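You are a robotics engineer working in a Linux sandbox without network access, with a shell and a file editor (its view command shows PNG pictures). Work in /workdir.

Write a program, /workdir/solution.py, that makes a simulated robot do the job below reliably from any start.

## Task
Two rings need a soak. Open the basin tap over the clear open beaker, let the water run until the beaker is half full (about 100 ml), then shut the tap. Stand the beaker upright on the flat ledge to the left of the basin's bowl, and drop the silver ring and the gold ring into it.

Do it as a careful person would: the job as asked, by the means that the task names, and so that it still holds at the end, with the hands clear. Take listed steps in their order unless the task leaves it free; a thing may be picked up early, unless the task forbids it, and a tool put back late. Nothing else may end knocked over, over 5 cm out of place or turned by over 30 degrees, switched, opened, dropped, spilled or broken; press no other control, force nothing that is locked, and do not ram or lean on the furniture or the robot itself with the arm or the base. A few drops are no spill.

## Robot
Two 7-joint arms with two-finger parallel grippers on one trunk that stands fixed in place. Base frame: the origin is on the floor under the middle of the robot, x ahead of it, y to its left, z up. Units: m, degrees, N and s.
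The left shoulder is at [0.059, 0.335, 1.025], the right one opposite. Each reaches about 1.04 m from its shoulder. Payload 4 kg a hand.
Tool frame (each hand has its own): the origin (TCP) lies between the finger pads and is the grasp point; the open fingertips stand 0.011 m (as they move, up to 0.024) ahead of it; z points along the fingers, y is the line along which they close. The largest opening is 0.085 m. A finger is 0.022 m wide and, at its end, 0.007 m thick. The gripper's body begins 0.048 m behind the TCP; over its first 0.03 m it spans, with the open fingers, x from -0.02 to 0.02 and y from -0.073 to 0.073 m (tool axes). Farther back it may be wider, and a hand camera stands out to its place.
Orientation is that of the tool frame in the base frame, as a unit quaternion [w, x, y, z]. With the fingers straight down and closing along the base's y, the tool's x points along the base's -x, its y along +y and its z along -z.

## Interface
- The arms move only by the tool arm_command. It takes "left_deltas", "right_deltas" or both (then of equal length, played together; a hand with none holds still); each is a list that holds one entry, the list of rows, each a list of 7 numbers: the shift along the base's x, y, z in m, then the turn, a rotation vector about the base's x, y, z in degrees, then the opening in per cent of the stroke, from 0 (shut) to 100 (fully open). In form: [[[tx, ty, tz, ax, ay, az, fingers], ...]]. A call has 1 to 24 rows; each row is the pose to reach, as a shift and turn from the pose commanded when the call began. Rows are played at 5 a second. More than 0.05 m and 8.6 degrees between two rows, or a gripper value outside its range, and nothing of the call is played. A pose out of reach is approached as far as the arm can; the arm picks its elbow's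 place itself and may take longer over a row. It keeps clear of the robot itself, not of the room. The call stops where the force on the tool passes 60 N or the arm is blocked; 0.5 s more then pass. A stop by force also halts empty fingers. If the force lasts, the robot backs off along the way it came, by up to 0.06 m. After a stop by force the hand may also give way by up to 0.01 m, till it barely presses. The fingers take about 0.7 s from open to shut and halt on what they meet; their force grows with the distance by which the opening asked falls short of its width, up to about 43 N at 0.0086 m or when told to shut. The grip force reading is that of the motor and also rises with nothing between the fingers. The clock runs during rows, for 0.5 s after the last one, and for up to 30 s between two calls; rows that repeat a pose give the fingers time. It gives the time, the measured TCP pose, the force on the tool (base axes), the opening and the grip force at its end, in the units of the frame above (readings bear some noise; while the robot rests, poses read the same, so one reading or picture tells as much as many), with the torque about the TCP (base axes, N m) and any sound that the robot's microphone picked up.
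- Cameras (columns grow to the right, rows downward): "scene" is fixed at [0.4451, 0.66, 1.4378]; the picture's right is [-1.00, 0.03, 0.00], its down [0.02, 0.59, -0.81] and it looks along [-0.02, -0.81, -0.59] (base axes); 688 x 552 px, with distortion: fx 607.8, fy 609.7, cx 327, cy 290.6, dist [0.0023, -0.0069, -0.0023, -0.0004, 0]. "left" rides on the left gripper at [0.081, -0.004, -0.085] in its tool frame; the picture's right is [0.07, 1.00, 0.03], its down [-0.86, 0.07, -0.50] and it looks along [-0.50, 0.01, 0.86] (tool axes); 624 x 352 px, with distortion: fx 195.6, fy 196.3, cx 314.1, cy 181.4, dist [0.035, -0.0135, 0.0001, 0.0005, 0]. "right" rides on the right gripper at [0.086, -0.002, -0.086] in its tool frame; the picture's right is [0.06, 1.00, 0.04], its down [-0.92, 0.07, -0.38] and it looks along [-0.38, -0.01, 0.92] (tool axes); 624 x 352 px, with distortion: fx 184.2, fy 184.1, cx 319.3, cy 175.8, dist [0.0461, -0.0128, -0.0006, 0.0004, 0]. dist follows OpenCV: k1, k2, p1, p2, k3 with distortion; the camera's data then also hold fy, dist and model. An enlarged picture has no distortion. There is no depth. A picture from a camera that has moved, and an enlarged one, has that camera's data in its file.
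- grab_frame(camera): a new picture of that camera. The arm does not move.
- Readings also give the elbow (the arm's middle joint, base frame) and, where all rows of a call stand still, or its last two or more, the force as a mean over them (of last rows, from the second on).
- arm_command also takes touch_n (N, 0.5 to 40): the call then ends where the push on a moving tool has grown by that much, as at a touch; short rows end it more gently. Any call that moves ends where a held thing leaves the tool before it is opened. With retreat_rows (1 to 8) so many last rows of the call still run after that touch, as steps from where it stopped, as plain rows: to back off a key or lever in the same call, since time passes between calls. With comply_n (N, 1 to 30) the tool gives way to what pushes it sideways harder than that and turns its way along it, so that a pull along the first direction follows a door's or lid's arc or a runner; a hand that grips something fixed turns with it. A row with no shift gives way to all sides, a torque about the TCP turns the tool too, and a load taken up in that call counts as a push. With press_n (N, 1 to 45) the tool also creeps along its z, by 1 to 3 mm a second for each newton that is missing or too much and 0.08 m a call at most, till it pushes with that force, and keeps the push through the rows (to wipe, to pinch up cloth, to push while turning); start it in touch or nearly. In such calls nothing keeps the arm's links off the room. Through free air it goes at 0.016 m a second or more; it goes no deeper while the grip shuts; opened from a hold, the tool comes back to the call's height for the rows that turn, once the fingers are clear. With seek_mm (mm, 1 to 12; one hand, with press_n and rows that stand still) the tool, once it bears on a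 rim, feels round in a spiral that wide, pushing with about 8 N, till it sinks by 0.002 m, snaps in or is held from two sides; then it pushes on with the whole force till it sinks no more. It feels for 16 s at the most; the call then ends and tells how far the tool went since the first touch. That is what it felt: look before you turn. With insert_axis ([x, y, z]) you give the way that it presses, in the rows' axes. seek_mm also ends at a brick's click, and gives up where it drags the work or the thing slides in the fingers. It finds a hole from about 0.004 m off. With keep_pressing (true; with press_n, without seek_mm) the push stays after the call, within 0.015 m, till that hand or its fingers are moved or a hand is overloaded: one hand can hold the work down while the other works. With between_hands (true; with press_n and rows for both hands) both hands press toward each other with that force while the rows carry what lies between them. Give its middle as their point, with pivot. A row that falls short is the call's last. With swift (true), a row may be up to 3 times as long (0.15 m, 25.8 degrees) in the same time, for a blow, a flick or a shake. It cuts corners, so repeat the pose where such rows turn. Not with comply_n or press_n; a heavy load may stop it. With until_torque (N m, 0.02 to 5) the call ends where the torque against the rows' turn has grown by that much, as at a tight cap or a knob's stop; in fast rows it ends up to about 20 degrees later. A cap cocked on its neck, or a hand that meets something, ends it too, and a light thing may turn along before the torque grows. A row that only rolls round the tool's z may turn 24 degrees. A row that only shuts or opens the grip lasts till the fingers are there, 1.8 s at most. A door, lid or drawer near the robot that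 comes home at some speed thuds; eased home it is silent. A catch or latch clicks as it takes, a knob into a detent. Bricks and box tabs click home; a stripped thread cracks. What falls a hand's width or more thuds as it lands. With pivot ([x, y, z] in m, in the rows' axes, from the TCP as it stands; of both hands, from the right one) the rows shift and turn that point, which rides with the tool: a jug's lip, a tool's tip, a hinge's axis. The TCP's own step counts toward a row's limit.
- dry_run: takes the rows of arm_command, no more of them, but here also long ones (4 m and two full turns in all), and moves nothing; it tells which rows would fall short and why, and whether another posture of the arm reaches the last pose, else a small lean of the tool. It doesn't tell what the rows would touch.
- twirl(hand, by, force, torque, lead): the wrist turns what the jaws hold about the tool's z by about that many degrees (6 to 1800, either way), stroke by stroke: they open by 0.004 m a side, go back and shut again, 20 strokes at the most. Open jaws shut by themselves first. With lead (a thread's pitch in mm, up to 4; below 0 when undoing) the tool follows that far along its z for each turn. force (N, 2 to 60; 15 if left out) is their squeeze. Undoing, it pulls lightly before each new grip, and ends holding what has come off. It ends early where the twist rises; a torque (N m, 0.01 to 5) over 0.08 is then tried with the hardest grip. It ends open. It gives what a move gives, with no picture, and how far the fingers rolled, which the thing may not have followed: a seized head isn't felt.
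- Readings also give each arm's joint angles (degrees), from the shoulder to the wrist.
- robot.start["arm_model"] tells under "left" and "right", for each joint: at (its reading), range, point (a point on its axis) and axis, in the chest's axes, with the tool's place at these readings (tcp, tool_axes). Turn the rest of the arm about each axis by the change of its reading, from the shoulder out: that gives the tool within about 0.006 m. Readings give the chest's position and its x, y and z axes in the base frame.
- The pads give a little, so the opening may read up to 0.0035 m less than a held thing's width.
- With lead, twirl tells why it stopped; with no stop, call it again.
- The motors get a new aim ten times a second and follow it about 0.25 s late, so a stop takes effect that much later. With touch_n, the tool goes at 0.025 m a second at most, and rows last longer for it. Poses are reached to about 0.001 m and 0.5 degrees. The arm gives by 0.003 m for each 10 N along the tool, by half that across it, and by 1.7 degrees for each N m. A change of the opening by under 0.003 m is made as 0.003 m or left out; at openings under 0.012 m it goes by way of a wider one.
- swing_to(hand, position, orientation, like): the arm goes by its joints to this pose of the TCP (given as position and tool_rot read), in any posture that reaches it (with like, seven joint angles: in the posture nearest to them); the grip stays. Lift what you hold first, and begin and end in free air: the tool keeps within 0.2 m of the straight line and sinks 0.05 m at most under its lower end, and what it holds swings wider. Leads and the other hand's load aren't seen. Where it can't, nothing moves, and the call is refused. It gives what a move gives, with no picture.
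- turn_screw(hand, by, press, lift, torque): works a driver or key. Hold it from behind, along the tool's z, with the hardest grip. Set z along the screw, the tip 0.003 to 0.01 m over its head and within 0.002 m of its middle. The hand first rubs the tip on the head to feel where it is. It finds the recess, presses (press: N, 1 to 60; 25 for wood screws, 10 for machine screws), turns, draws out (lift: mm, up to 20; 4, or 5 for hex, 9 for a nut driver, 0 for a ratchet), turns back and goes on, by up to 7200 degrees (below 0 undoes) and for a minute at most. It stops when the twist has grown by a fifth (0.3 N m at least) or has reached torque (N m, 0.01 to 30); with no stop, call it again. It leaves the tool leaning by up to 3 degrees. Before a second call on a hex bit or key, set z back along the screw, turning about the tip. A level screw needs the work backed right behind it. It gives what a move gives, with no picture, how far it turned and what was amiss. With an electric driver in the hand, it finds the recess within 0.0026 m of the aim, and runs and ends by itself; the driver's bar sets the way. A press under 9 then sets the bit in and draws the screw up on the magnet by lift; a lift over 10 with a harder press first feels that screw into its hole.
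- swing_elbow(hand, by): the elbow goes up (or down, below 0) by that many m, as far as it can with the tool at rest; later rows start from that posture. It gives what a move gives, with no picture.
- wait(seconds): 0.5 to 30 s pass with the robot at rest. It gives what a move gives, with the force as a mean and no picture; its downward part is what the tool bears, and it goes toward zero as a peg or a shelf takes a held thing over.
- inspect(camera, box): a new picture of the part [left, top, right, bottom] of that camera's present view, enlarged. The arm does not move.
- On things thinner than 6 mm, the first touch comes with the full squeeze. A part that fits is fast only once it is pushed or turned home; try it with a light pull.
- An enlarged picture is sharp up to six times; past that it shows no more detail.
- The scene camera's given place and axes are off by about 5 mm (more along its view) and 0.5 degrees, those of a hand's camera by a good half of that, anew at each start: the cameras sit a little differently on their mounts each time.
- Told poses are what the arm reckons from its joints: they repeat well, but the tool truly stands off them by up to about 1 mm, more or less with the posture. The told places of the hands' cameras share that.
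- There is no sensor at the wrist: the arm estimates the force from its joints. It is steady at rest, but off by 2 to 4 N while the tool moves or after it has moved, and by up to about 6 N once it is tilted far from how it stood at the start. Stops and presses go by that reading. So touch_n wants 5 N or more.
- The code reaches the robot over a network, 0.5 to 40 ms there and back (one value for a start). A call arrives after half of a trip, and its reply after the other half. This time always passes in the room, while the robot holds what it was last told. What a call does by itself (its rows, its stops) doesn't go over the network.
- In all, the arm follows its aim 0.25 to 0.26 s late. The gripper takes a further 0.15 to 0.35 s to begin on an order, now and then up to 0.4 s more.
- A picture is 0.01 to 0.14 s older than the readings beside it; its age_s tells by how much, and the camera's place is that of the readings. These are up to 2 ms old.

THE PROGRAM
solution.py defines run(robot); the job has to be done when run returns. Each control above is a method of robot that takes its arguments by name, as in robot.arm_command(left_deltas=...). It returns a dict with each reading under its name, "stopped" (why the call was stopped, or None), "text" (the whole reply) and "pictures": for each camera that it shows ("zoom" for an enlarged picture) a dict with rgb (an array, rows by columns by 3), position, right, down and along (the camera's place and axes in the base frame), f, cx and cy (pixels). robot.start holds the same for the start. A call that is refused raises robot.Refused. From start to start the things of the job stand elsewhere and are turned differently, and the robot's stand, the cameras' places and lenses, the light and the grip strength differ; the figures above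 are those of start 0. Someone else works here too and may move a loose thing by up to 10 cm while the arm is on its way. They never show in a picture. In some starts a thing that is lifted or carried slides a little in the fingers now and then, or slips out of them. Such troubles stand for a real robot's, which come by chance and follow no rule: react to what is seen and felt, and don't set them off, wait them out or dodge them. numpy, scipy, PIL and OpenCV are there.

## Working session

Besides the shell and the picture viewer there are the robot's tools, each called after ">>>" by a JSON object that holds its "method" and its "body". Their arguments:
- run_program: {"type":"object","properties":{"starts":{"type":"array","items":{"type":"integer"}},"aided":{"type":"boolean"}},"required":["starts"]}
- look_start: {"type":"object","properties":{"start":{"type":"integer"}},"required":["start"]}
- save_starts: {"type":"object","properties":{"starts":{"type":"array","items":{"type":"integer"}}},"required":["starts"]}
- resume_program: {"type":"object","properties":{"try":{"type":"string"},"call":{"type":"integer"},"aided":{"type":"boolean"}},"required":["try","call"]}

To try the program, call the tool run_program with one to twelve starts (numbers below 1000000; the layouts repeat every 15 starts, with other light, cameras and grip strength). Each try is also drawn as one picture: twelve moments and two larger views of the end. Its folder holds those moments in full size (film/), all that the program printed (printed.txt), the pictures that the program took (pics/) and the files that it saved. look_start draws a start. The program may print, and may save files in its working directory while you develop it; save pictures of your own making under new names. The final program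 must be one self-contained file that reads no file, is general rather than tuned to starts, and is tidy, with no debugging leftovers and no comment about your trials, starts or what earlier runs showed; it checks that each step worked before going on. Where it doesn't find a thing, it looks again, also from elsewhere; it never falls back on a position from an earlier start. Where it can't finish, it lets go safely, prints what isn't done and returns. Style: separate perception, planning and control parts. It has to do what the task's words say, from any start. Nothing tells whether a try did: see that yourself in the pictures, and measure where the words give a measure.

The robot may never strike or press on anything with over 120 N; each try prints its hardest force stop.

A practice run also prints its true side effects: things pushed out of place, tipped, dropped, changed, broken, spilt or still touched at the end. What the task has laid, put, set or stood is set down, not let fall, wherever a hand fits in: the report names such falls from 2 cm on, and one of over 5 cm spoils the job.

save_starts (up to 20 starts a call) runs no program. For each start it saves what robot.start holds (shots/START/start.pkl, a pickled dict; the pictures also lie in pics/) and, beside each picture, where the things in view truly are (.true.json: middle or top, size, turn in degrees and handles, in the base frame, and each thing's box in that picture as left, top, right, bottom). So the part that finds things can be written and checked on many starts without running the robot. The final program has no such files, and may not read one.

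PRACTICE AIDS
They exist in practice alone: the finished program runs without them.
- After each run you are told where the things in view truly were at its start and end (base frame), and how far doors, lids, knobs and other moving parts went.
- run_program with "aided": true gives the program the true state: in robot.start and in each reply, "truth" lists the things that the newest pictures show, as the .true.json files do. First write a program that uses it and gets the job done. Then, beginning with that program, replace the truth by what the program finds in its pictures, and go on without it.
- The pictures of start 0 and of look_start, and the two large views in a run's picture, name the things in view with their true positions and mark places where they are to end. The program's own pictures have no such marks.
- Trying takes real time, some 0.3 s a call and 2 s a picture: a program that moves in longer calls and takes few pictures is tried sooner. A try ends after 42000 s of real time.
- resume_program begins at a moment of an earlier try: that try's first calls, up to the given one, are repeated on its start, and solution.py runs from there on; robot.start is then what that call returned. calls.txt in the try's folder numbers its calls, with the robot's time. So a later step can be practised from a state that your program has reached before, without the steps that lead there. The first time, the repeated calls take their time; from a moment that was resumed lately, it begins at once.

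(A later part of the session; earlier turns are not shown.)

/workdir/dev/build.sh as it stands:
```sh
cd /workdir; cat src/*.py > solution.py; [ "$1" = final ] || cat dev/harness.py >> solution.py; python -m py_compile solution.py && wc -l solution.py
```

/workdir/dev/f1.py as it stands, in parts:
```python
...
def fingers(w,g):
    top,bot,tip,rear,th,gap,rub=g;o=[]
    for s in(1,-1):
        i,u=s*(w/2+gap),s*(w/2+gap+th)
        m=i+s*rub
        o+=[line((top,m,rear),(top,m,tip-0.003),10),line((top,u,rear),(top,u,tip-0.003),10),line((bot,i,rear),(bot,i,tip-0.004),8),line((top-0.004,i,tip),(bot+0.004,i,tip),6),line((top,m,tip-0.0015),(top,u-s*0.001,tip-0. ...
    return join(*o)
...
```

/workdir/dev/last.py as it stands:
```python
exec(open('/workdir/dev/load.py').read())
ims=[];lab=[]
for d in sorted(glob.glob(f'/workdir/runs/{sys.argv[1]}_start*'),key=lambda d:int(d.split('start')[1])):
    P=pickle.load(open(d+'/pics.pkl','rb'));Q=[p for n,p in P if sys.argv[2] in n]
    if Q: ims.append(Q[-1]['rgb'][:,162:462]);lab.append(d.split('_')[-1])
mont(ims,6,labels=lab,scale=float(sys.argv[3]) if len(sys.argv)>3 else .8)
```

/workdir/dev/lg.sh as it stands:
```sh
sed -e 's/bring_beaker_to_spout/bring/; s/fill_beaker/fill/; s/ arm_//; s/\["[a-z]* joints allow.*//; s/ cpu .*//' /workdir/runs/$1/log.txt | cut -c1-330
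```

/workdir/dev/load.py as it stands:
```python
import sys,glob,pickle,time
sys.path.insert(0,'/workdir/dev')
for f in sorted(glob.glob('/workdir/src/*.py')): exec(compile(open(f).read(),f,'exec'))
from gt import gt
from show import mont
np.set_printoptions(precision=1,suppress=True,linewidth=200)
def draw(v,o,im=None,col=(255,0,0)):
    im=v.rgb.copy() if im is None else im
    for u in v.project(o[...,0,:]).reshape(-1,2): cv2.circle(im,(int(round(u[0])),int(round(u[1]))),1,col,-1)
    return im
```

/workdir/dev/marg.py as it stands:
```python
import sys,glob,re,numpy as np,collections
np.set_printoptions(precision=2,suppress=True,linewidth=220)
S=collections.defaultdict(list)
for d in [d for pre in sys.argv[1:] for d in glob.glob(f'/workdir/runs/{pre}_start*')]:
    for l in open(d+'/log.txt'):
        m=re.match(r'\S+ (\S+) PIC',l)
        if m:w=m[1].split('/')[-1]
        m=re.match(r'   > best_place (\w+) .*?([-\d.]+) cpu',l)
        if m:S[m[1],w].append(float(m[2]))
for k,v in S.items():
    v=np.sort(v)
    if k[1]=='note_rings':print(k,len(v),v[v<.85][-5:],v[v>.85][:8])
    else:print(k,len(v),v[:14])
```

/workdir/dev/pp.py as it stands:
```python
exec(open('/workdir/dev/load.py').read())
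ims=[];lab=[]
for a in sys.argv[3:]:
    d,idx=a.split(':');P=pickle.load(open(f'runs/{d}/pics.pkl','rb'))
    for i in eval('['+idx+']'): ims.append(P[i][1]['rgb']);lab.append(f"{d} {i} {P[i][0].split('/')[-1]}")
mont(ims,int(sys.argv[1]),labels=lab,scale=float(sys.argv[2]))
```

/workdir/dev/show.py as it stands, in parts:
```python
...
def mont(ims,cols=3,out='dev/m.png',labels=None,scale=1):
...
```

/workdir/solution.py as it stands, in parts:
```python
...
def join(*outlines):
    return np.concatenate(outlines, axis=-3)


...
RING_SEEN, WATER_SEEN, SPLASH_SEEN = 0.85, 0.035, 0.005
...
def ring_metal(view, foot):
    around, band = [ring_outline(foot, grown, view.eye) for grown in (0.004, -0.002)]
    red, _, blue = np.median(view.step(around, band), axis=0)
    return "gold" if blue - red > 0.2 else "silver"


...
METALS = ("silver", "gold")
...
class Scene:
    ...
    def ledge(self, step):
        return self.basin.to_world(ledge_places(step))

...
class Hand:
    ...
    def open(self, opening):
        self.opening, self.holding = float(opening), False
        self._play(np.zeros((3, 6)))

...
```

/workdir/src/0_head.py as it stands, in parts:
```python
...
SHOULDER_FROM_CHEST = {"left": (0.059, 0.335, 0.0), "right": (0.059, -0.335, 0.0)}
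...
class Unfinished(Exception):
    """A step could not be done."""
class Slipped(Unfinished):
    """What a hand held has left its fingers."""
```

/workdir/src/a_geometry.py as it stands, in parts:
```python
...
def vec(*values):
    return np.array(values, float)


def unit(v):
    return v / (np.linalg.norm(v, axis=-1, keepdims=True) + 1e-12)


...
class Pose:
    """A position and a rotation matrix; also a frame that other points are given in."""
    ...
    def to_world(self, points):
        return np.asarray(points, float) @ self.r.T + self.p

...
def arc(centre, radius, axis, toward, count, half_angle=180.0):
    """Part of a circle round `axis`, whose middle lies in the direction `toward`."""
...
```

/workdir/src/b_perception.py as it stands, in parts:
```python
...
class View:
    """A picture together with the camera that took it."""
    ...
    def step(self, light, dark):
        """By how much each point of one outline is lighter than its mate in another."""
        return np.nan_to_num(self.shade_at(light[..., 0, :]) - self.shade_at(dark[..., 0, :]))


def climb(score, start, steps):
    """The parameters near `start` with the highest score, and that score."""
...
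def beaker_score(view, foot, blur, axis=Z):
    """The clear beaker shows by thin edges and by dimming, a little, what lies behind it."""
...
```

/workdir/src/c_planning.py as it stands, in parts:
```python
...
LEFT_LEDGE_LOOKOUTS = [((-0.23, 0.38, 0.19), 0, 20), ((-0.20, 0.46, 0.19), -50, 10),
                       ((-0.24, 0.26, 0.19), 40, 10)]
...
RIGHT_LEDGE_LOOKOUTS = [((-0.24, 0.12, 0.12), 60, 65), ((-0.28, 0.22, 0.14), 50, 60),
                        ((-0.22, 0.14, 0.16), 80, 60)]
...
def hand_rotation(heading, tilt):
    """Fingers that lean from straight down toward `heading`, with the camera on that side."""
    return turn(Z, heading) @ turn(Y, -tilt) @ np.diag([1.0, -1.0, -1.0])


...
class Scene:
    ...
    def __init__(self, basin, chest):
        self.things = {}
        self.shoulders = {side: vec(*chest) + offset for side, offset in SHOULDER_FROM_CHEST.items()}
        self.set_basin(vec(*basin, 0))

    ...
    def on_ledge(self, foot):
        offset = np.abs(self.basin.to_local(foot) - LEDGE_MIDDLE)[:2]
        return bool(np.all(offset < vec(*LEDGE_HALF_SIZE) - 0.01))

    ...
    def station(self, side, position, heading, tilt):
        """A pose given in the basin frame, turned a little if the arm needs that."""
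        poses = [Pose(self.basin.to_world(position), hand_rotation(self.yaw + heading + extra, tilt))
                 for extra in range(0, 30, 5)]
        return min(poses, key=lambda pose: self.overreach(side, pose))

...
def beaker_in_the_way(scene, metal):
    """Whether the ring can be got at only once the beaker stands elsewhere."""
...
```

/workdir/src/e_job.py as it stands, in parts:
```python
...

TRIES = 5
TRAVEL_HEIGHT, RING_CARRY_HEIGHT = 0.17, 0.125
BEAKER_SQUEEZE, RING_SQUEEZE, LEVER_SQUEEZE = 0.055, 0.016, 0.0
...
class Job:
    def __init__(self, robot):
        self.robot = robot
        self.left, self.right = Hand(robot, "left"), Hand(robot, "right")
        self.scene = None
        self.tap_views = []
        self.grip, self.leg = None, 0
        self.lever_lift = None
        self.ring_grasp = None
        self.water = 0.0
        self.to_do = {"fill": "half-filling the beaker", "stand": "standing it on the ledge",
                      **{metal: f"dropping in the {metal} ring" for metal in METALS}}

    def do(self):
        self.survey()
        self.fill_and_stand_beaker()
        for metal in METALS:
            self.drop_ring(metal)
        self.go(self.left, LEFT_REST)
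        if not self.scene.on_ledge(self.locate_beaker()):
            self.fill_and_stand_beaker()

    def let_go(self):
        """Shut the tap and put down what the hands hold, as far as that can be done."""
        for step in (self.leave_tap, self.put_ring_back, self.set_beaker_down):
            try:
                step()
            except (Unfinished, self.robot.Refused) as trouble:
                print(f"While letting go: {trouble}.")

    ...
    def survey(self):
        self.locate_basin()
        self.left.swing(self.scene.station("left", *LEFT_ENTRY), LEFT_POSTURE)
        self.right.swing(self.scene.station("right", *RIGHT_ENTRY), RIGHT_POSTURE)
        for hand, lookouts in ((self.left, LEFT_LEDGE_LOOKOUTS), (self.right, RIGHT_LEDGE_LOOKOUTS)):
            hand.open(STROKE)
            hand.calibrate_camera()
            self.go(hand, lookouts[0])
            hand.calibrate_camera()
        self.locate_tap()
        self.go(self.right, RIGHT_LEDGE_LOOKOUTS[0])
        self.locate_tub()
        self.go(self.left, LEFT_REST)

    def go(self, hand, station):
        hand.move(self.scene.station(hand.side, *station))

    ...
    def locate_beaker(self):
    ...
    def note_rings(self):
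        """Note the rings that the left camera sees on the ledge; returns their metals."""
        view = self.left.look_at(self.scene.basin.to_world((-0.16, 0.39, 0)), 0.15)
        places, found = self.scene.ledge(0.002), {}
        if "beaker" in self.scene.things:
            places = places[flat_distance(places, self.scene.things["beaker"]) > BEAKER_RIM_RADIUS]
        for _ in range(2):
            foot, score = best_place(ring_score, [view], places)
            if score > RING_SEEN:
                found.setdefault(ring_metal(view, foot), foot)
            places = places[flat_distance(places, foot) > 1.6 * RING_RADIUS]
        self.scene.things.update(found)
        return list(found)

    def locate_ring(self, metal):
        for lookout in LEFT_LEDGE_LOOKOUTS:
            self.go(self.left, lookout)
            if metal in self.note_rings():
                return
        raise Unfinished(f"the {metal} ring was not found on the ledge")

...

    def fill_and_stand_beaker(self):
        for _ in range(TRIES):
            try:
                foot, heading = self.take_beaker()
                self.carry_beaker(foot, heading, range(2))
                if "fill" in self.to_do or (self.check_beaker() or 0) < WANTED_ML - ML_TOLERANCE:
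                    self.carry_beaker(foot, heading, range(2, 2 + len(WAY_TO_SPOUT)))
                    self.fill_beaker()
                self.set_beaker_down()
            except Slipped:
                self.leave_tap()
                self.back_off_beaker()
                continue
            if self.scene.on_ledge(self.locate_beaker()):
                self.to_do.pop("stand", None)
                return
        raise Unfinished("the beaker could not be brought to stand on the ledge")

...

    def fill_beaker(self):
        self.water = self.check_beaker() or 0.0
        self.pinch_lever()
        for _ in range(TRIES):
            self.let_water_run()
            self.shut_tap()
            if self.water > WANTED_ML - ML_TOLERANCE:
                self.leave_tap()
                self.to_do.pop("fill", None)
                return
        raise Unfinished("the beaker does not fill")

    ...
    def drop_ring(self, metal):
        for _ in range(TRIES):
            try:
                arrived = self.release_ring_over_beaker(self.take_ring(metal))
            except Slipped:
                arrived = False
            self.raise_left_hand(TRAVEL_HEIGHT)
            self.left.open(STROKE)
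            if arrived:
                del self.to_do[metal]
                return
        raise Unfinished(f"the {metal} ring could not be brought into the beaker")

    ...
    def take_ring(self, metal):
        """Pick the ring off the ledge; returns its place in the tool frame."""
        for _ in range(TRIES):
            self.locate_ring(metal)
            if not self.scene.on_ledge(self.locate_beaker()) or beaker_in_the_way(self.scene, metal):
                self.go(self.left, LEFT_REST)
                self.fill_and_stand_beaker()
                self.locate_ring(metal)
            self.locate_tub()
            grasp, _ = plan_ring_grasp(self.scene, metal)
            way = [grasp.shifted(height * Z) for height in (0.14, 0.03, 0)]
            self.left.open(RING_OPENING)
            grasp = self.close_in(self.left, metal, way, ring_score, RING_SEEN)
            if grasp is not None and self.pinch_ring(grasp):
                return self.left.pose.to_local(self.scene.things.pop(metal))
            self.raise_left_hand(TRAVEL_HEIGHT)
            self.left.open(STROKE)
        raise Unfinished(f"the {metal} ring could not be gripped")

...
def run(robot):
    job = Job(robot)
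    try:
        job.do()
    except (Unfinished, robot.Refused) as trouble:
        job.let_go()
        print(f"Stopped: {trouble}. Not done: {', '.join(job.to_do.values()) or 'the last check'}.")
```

>>> {"method": "run_program", "body": {"starts": [0,1,7], "aided": true}}

```text
start 0: the program ran to its end; ended at 219 s after 151 calls; force stops 0; side effects: none; picture: runs/014_start0/film.png
truly, at the start (base frame, m): refill beaker middle [0.551, 0.053, 0.867], turned 6.0 degrees; basin left ledge top [0.569, 0.147, 0.827], turned -94.0 degrees; silver ring middle [0.521, 0.214, 0.831], turned -87.0 degrees; gold ring middle [0.565, 0.174, 0.831], turned -87.0 degrees; basin tap middle [0.685, -0.249, 0.932], turned to -0.0 degrees (shut 0.0, open 28.0); black tub lid middle [0.706, 0.027, 0.943], turned -94.0 degrees; basin tap heat control middle [0.715, -0.265, 0.913], turned to -24.0 degrees (shut -45.0, open 45.0); tooth mug middle [0.73, -0.159, 0.88], turned -111.0 degrees; hanging caddy middle [0.77, 0.389, 1.21], turned -94.0 degrees; ribbed black tub middle [0.706, 0.027, 0.881], turned -94.0 degrees; soap dispenser pump middle [0.649, -0.463, 0.989], slid to -0.0 (shut 0.0, open 0.013)
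truly, at the end (base frame, m): refill beaker middle [0.566, 0.086, 0.867], turned 15.0 degrees; basin left ledge top [0.569, 0.147, 0.827], turned -94.0 degrees; gold ring middle [0.565, 0.098, 0.842], turned 54.0 degrees; basin tap middle [0.684, -0.25, 0.932], turned to -0.0 degrees (shut 0.0, open 28.0); tooth mug middle [0.73, -0.159, 0.88], turned -111.0 degrees; basin tap heat control middle [0.715, -0.265, 0.913], turned to -23.3 degrees (shut -45.0, open 45.0); black tub lid middle [0.706, 0.027, 0.943], turned -94.0 degrees; ribbed black tub middle [0.706, 0.027, 0.881], turned -94.0 degrees; soap dispenser pump middle [0.649, -0.463, 0.989], slid to -0.0 (shut 0.0, open 0.013); soap dispenser middle [0.648, -0.475, 0.898], turned 175.0 degrees
truly, parts that move: basin tap turns from 0 (shut) to 28 (open) degrees: -0 at the start, -0 to 3.4 on the way, -0 at the end; basin tap heat control turns from -45 (shut) to 45 (open) degrees: -24 at the start, -24 to -23.3 on the way, -23.3 at the end; soap dispenser pump slides from 0 (shut) to 13 (open) mm: -0 at the start, -0 to -0 on the way, -0 at the end
{'silver': [-30], 'gold': [45]}
water 100.1 pics 58

start 1: the program ran to its end; ended at 246 s after 179 calls; force stops 0; side effects: none; picture: runs/014_start1/film.png
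truly, at the start (base frame, m): refill beaker middle [0.592, 0.13, 0.879], turned 11.0 degrees; basin left ledge top [0.592, 0.215, 0.839], turned -85.0 degrees; silver ring middle [0.555, 0.263, 0.843], turned -53.0 degrees; gold ring middle [0.638, 0.291, 0.843], turned -79.0 degrees
truly, at the end (base frame, m): refill beaker middle [0.565, 0.172, 0.879], turned 13.0 degrees; basin left ledge top [0.592, 0.215, 0.839], turned -85.0 degrees; gold ring middle [0.569, 0.161, 0.847], turned -6.0 degrees; tooth mug middle [0.765, -0.043, 0.892], turned -118.0 degrees; basin tap middle [0.769, -0.157, 0.944], turned to -0.0 degrees (shut 0.0, open 28.0); basin tap heat control middle [0.802, -0.168, 0.925], turned to -24.0 degrees (shut -45.0, open 45.0); black tub lid middle [0.754, 0.108, 0.955], turned -69.0 degrees; ribbed black tub middle [0.754, 0.108, 0.893], turned -69.0 degrees; basin plug middle [0.805, -0.236, 0.85], turned -143.0 degrees; soap dispenser pump middle [0.826, -0.312, 1.001], slid to -0.0 (shut 0.0, open 0.013); hanging caddy middle [0.751, 0.486, 1.222], turned -85.0 degrees; soap dispenser middle [0.822, -0.322, 0.91], turned 156.0 degrees
truly, parts that move: basin tap turns from 0 (shut) to 28 (open) degrees: -0 at the start, -0 to 3.1 on the way, -0 at the end; basin tap heat control turns from -45 (shut) to 45 (open) degrees: -24 at the start, -24.1 to -23.7 on the way, -24 at the end; soap dispenser pump slides from 0 (shut) to 13 (open) mm: -0 at the start, -0 to -0 on the way, -0 at the end
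{'silver': [45], 'gold': [30]}
water 99.5 pics 69

start 7: the program ran to its end; ended at 251 s after 178 calls; force stops 0; side effects: none; picture: runs/014_start7/film.png
truly, at the start (base frame, m): refill beaker middle [0.53, 0.013, 0.865], turned 119.0 degrees; basin left ledge top [0.572, 0.12, 0.825], turned -93.0 degrees; silver ring middle [0.498, 0.099, 0.829], turned 106.0 degrees; gold ring middle [0.552, 0.154, 0.829], turned 65.0 degrees; basin tap middle [0.69, -0.275, 0.93], turned to -0.0 degrees (shut 0.0, open 28.0); basin tap heat control middle [0.721, -0.291, 0.911], turned to -24.0 degrees (shut -45.0, open 45.0); soap dispenser pump middle [0.723, -0.428, 0.987], slid to -0.0 (shut 0.0, open 0.013); black tub lid middle [0.703, -0.04, 0.941], turned -64.0 degrees
truly, at the end (base frame, m): refill beaker middle [0.601, 0.098, 0.865], turned 110.0 degrees; basin left ledge top [0.572, 0.12, 0.825], turned -93.0 degrees; gold ring middle [0.59, 0.091, 0.838], turned 44.0 degrees; basin tap middle [0.69, -0.276, 0.93], turned to -0.0 degrees (shut 0.0, open 28.0); black tub lid middle [0.703, -0.04, 0.941], turned -64.0 degrees; ribbed black tub middle [0.703, -0.04, 0.879], turned -64.0 degrees; tooth mug middle [0.737, -0.203, 0.878], turned -94.0 degrees; basin tap heat control middle [0.721, -0.291, 0.911], turned to -23.2 degrees (shut -45.0, open 45.0); basin plug middle [0.698, -0.349, 0.836], turned -137.0 degrees; soap dispenser pump middle [0.723, -0.428, 0.987], slid to -0.0 (shut 0.0, open 0.013); hanging caddy middle [0.772, 0.363, 1.208], turned -93.0 degrees; soap dispenser middle [0.728, -0.438, 0.896], turned -152.0 degrees
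truly, parts that move: basin tap turns from 0 (shut) to 28 (open) degrees: -0 at the start, -0 to 3.2 on the way, -0 at the end; basin tap heat control turns from -45 (shut) to 45 (open) degrees: -24 at the start, -24 to -23.2 on the way, -23.2 at the end; soap dispenser pump slides from 0 (shut) to 13 (open) mm: -0 at the start, -0 to -0 on the way, -0 at the end
{'silver': [45], 'gold': [30]}
water 102.1 pics 68
```

```bash
cd /workdir && python dev/an.py 014; python dev/marg.py 014; for s in 0 1 7; do sh dev/lg.sh 014_start$s | grep -A1 "pinch_ring" | sed 's/do.drop_ring.//; s/take_ring.//; s/\[ *-\?[0-9]* \+-\?[0-9]* .*//' | grep -v "^--" | tail -n +1 | awk 'NR%5==2||NR%5==4||NR%5==0' | cut -c1-130; done; python dev/last.py 014 release_ring 1.3
```

```text
start0 basin 0.88 cam 0.62 tap 0.43 tub 0.99 bk [0.21 0.7  0.71] held 0.47 ring 0.59 1.21 chg [0.17 0.34] W 72/100 slope 0.91 jump 33
start1 basin 1.23 cam 0.68 tap 0.43 tub 1.09 bk [0.71 0.71 0.77] held 0.49 ring 0.81 1.27 chg [0.11 0.15] W 104/99 slope 1.02 jump 6
start7 basin 1.21 cam 0.66 tap 0.44 tub 1.05 bk [0.69 0.71 0.86] held 0.51 ring 0.96 1.23 chg [0.11 0.15] W 144/102 slope 0.65 jump 66
('tub_score', 'locate_tub') 9 [0.99 1.02 1.02 1.05 1.05 1.05 1.09 1.1  1.11]
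('beaker_score', 'locate_beaker') 26 [0.77 0.77 0.81 0.81 0.81 0.81 0.81 0.83 0.86 0.86 0.87 0.91 0.92 0.93]
('beaker_score', 'still_there') 11 [0.21 0.8  0.88 0.9  0.9  0.95 0.96 0.97 0.98 0.98 1.02]
('ring_score', 'note_rings') 26 [0.6  0.62 0.75 0.75 0.81] [0.96 1.26 1.27 1.27 1.3  1.31 1.33 1.45]
('ring_score', 'still_there') 12 [1.21 1.23 1.29 1.29 1.29 1.37 1.43 1.43 1.51 1.52 1.55 1.57]
('beaker_score', 'release_ring_over_beaker') 6 [0.69 0.7  0.71 0.71 0.71 0.71]
163.5 pinch_ring left [0.5283, 0.2118, 0.8518] F [1.2, 0.9, 0.3] w 0.0424 0.0 
166.0 pinch_ring left [0.5284, 0.212, 0.8547] F [1.83, -0.77, -0.76] w 0.0212 21.4 
168.5 release_ring_over_beaker/raise_left_hand left [0.5278, 0.2122, 0.9521] F [-0.6, 0.5, -0.9] w 0.0212 21.2 
196.8 pinch_ring left [0.5578, 0.1766, 0.8505] F [-1.4, -1.3, 1.2] w 0.0424 0.0 
199.7 pinch_ring left [0.5588, 0.1768, 0.8534] F [0.55, -0.76, 0.17] w 0.022 24.9 
202.2 release_ring_over_beaker/raise_left_hand left [0.5587, 0.1764, 0.9525] F [0.8, 0.0, -0.1] w 0.022 25.1 
154.8 pinch_ring left [0.5459, 0.2631, 0.8629] F [0.9, -0.4, 2.4] w 0.0421 0.2 
157.7 pinch_ring left [0.5456, 0.2631, 0.8661] F [2.37, -0.8, 1.58] w 0.0216 19.3 
160.2 release_ring_over_beaker/raise_left_hand left [0.5463, 0.2629, 0.9645] F [1.3, 0.1, 0.3] w 0.0216 18.9 
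225.6 pinch_ring left [0.6347, 0.2904, 0.864] F [2.0, 0.8, -0.2] w 0.0425 0.1 
228.5 pinch_ring left [0.6351, 0.2909, 0.8663] F [0.72, 0.28, 1.58] w 0.0241 30.4 
231.0 release_ring_over_beaker/raise_left_hand left [0.6351, 0.2908, 0.9647] F [1.2, -0.9, 1.4] w 0.0241 30.2 
158.3 pinch_ring left [0.4874, 0.1011, 0.8486] F [0.4, 0.2, 1.8] w 0.0425 0.5 
160.8 pinch_ring left [0.4879, 0.102, 0.8517] F [-1.46, 2.11, 0.59] w 0.0211 22.9 
163.3 release_ring_over_beaker/raise_left_hand left [0.4875, 0.1014, 0.9515] F [-1.2, 3.3, -1.2] w 0.0211 23.3 
229.9 pinch_ring left [0.5487, 0.1555, 0.8498] F [-2.6, 2.4, 1.6] w 0.0425 0.1 
232.9 pinch_ring left [0.549, 0.1556, 0.8526] F [-1.44, 2.8, 1.16] w 0.0235 34.5 
235.4 release_ring_over_beaker/raise_left_hand left [0.5496, 0.1557, 0.9515] F [-1.4, 3.1, -0.2] w 0.0235 34.0 
```

View /workdir/dev/m.png

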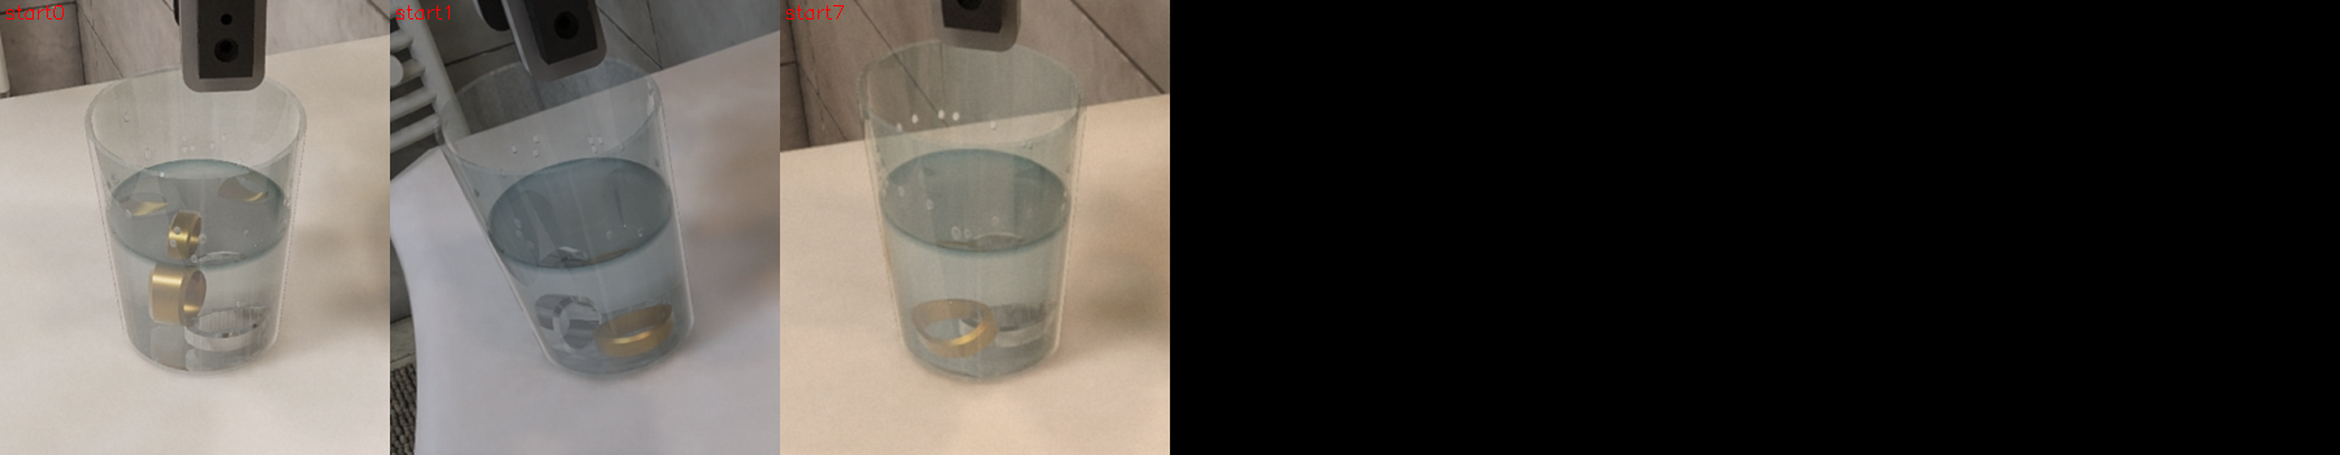

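```bash
cd /workdir && sh dev/lg.sh 014_start7 | grep -A4 "note_rings PIC" | grep -v "^--\| left \[\| right \[" | cut -c1-120 | tail -16; i=$(sh dev/lg.sh 014_start7 | grep -B3 "ring_score.* 0.9[56]" | grep PIC | awk '{print $4}'); python dev/pp.py 1 1 014_start7:$i
```

```text
   > best_place ring_score [0.4993 0.1004 0.8268] 1.3025
   > ring_metal silver
None do/drop_ring/take_ring/locate_ring/note_rings PIC 46 left
   > best_place ring_score [0.5524 0.1544 0.8268] 1.4709
   > ring_metal gold
   > best_place ring_score [0.6    0.0318 0.8268] 0.5973
None do/drop_ring/take_ring/fill_and_stand_beaker/set_beaker_down/note_rings PIC 54 left
   > best_place ring_score [0.5516 0.1547 0.8268] 1.5013
   > ring_metal gold
   > best_place ring_score [0.5492 0.0195 0.8268] 0.9626
   > ring_metal silver
None do/drop_ring/take_ring/locate_ring/note_rings PIC 58 left
   > best_place ring_score [0.5521 0.1543 0.8268] 1.4752
   > ring_metal gold
   > best_place ring_score [0.6362 0.0715 0.8268] 0.6247
None do/drop_ring/take_ring/locate_tub PIC 59 left
```

View /workdir/dev/m.png

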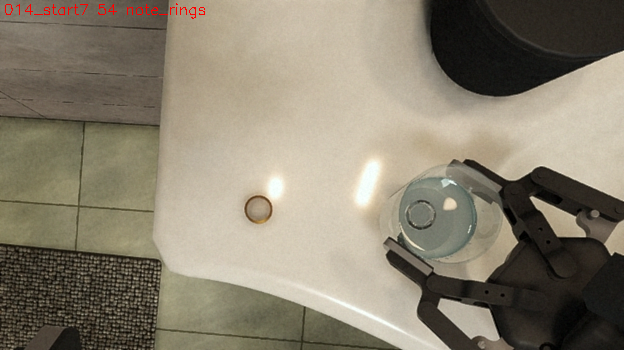

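```bash
cd /workdir && python - <<'E'
s=open('src/0_head.py').read()
s=s.replace('''    """What a hand held has left its fingers."""
''','''    """What a hand held has left its fingers."""


class RingMissing(Unfinished):
    """A ring is nowhere to be seen on the ledge."""
''')
open('src/0_head.py','w').write(s)
s=open('src/e_job.py').read()
s=s.replace('''        for metal in METALS:
            self.drop_ring(metal)
''','''        for metal in METALS:
            try:
                self.drop_ring(metal)
            except RingMissing as trouble:
                print(f"Going on, although {trouble}.")
''')
s=s.replace('''raise Unfinished(f"the {metal} ring was not found on the ledge")''','''raise RingMissing(f"the {metal} ring was not found on the ledge")''')
s=s.replace('''            if score > RING_SEEN:
                found.setdefault(ring_metal(view, foot), foot)
''','''            metal = ring_metal(view, foot)
            if score > RING_SEEN and metal in self.to_do:
                found.setdefault(metal, foot)
''')
a=s.index("    except (Unfinished, robot.Refused) as trouble:\n        job.let_go()")
s=s[:a]+'''    except (Unfinished, robot.Refused) as trouble:
        print(f"Stopping, because {trouble}.")
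        job.let_go()
    if job.to_do:
        print(f"Not done: {', '.join(job.to_do.values())}.")
'''
open('src/e_job.py','w').write(s)
E
sh dev/build.sh final; awk 'length>100{print FILENAME": "FNR": "length}' src/*.py; python -m pyflakes solution.py 2>&1 | head; python - <<'E'
import re,ast
s=open('/workdir/solution.py').read();t=ast.parse(s);names=set()
for n in ast.walk(t):
    if isinstance(n,(ast.FunctionDef,ast.ClassDef)):names.add(n.name)
    if isinstance(n,ast.Name) and n.id.isupper():names.add(n.id)
    if isinstance(n,ast.Attribute) and isinstance(n.ctx,ast.Store):names.add(n.attr)
print([n for n in names if len(re.findall(r'\b'+n+r'\b',s))<2])
E
ls runs/014_start7/pics | tail -8; cat runs/014_start7/pics/$(ls runs/014_start7/pics | grep json | tail -1) | head -c 600
```

```text
1248 solution.py
src/c_planning.py: 63: 101
src/c_planning.py: 89: 101
src/e_job.py: 49: 101
src/e_job.py: 331: 101
python3.13: No module named pyflakes
[]
195_zoom.json
195_zoom.png
196_zoom.json
196_zoom.png
201_zoom.json
201_zoom.png
206_zoom.json
206_zoom.png
{"position": [0.4727, -0.1951, 1.0493], "right": [0.8745, -0.4794, 0.0733], "down": [-0.3479, -0.7254, -0.594], "along": [0.338, 0.4939, -0.8012], "f": 478.3, "cx": 396.4, "cy": 336.6, "age_s": 0.107}
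```

```bash
cd /workdir && python - <<'E'
s=open('src/e_job.py').read()
s=s.replace('''        self.to_do = {"fill": "half-filling the beaker", "stand": "standing it on the ledge",
                      **{metal: f"dropping in the {metal} ring" for metal in METALS}}
''','''        self.to_do = set(STEPS)
''')
s=s.replace('''TRIES = 5
''','''STEPS = {"fill": "half-filling the beaker", "stand": "standing the beaker on the ledge",
         "silver": "dropping in the silver ring", "gold": "dropping in the gold ring"}
TRIES = 5
''')
s=s.replace('self.to_do.pop("stand", None)','self.to_do.discard("stand")').replace('self.to_do.pop("fill", None)','self.to_do.discard("fill")').replace('del self.to_do[metal]','self.to_do.discard(metal)')
s=s.replace('''    def fill_and_stand_beaker(self):
''','''    def fill_and_stand_beaker(self):
        self.to_do.add("stand")
''')
s=s.replace('''    def fill_beaker(self):
''','''    def fill_beaker(self):
        self.to_do.add("fill")
''')
s=s.replace('''    if job.to_do:
        print(f"Not done: {', '.join(job.to_do.values())}.")
''','''    for step, words in STEPS.items():
        if step in job.to_do:
            print(f"Not done: {words}.")
''')
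s=s.replace('''        for hand, lookouts in ((self.left, LEFT_LEDGE_LOOKOUTS), (self.right, RIGHT_LEDGE_LOOKOUTS)):
''','''        for hand, lookout in ((self.left, LEFT_LEDGE_LOOKOUTS[0]),
                              (self.right, RIGHT_LEDGE_LOOKOUTS[0])):
''').replace("self.go(hand, lookouts[0])","self.go(hand, lookout)")
s=s.replace('''            if not self.scene.on_ledge(self.locate_beaker()) or beaker_in_the_way(self.scene, metal):
''','''            beaker = self.locate_beaker()
            if not self.scene.on_ledge(beaker) or beaker_in_the_way(self.scene, metal):
''')
open('src/e_job.py','w').write(s)
s=open('src/c_planning.py').read()
s=s.replace("{side: vec(*chest) + offset for side, offset in SHOULDER_FROM_CHEST.items()}","{side: vec(*chest) + way for side, way in SHOULDER_FROM_CHEST.items()}")
s=s.replace('''        poses = [Pose(self.basin.to_world(position), hand_rotation(self.yaw + heading + extra, tilt))
''','''        position = self.basin.to_world(position)
        poses = [Pose(position, hand_rotation(self.yaw + heading + extra, tilt))
''')
open('src/c_planning.py','w').write(s)
E
sh dev/build.sh final; awk 'length>100{print FILENAME": "FNR": "length}' src/*.py
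cat > dev/verify.py <<'E'
# side view of the beaker after the last ring: picture and an independent level measurement
exec(open('/workdir/dev/load.py').read())
import json,os
ims=[];lab=[]
for d in [d for pre in sys.argv[1:] for d in sorted(glob.glob(f'/workdir/runs/{pre}_start*'),key=lambda d:int(d.split('start')[1]))]:
    Zs=sorted(glob.glob(d+'/pics/*_zoom.json'));V=[]
    for j in Zs[-4:]:
        p=json.load(open(j));p['rgb']=cv2.imread(j[:-4]+'png')[...,::-1].copy();V.append(View(p))
    # the beaker's middle: where the centre rays of the right and left zoom meet
    A=np.zeros((3,3));b=np.zeros(3)
    for v in V[1:3]:
        r=unit(vec(*((v.size/2-v.centre)/v.focal),1)@v.axes);M=np.eye(3)-np.outer(r,r);A+=M;b+=M@v.eye
    v=V[2];r=unit(vec(*((v.size/2-v.centre)/v.focal),1)@v.axes)
    c=v.eye+r*np.arange(.2,.5,.002)[:,None]-.04*Z;f=c[beaker_score(v,c,2.5).argmax()]
    f,s=climb(lambda f:beaker_score(v,f,.8),f,[.002]*3)
    H=np.arange(.02,.075,.00025);R=np.interp(H,[0,.08],[.0263,.0325])-.0023
    a=[arc(f+(H[:,None]+e)*Z,R[:,None,None,None],Z,f-v.eye,30,60) for e in (-.001,.001)]
    st=v.step(*a);h=H[(st[...,1:].mean(-1)-st[...,0]).mean(-1).argmax()]
    vol=lambda h:np.pi*np.mean((np.interp(np.linspace(.0104,h,50),[0,.08],[.0263,.0325])-.0023)**2)*(h-.0104)
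    n=d.split('_')[-1];print(n,'score %.2f level %.1f mm = %.0f%% of capacity'%(s,h*1000,100*vol(h)/vol(.08)),len(Zs),'zooms',open(d+'/printed.txt').read().strip()[-60:] if os.path.exists(d+'/printed.txt') else '')
    ims.append(v.rgb[30:320,192:432]);lab.append(n)
mont(ims,6,labels=lab,scale=.85)
E
python dev/verify.py 012 014
```

```text
1255 solution.py
start21 score 0.63 level 46.3 mm = 47% of capacity 55 zooms water 101.5 pics 61
start23 score 0.79 level 54.8 mm = 59% of capacity 59 zooms water 113.5 pics 67
start28 score 0.95 level 51.3 mm = 54% of capacity 60 zooms water 104.8 pics 66
start29 score 0.79 level 51.5 mm = 54% of capacity 55 zooms water 105.5 pics 61
start30 score 0.95 level 47.5 mm = 48% of capacity 54 zooms water 96.1 pics 60
start31 score 0.85 level 53.5 mm = 57% of capacity 60 zooms water 99.5 pics 68
start32 score 0.97 level 50.3 mm = 52% of capacity 50 zooms water 102.8 pics 56
start33 score 0.87 level 49.5 mm = 51% of capacity 54 zooms water 99.5 pics 60
start0 score 0.92 level 50.3 mm = 52% of capacity 52 zooms {'silver': [-30], 'gold': [45]}
water 100.1 pics 58
start1 score 0.82 level 48.0 mm = 49% of capacity 63 zooms {'silver': [45], 'gold': [30]}
water 99.5 pics 69
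start7 score 0.84 level 49.0 mm = 51% of capacity 62 zooms {'silver': [45], 'gold': [30]}
water 102.1 pics 68
```

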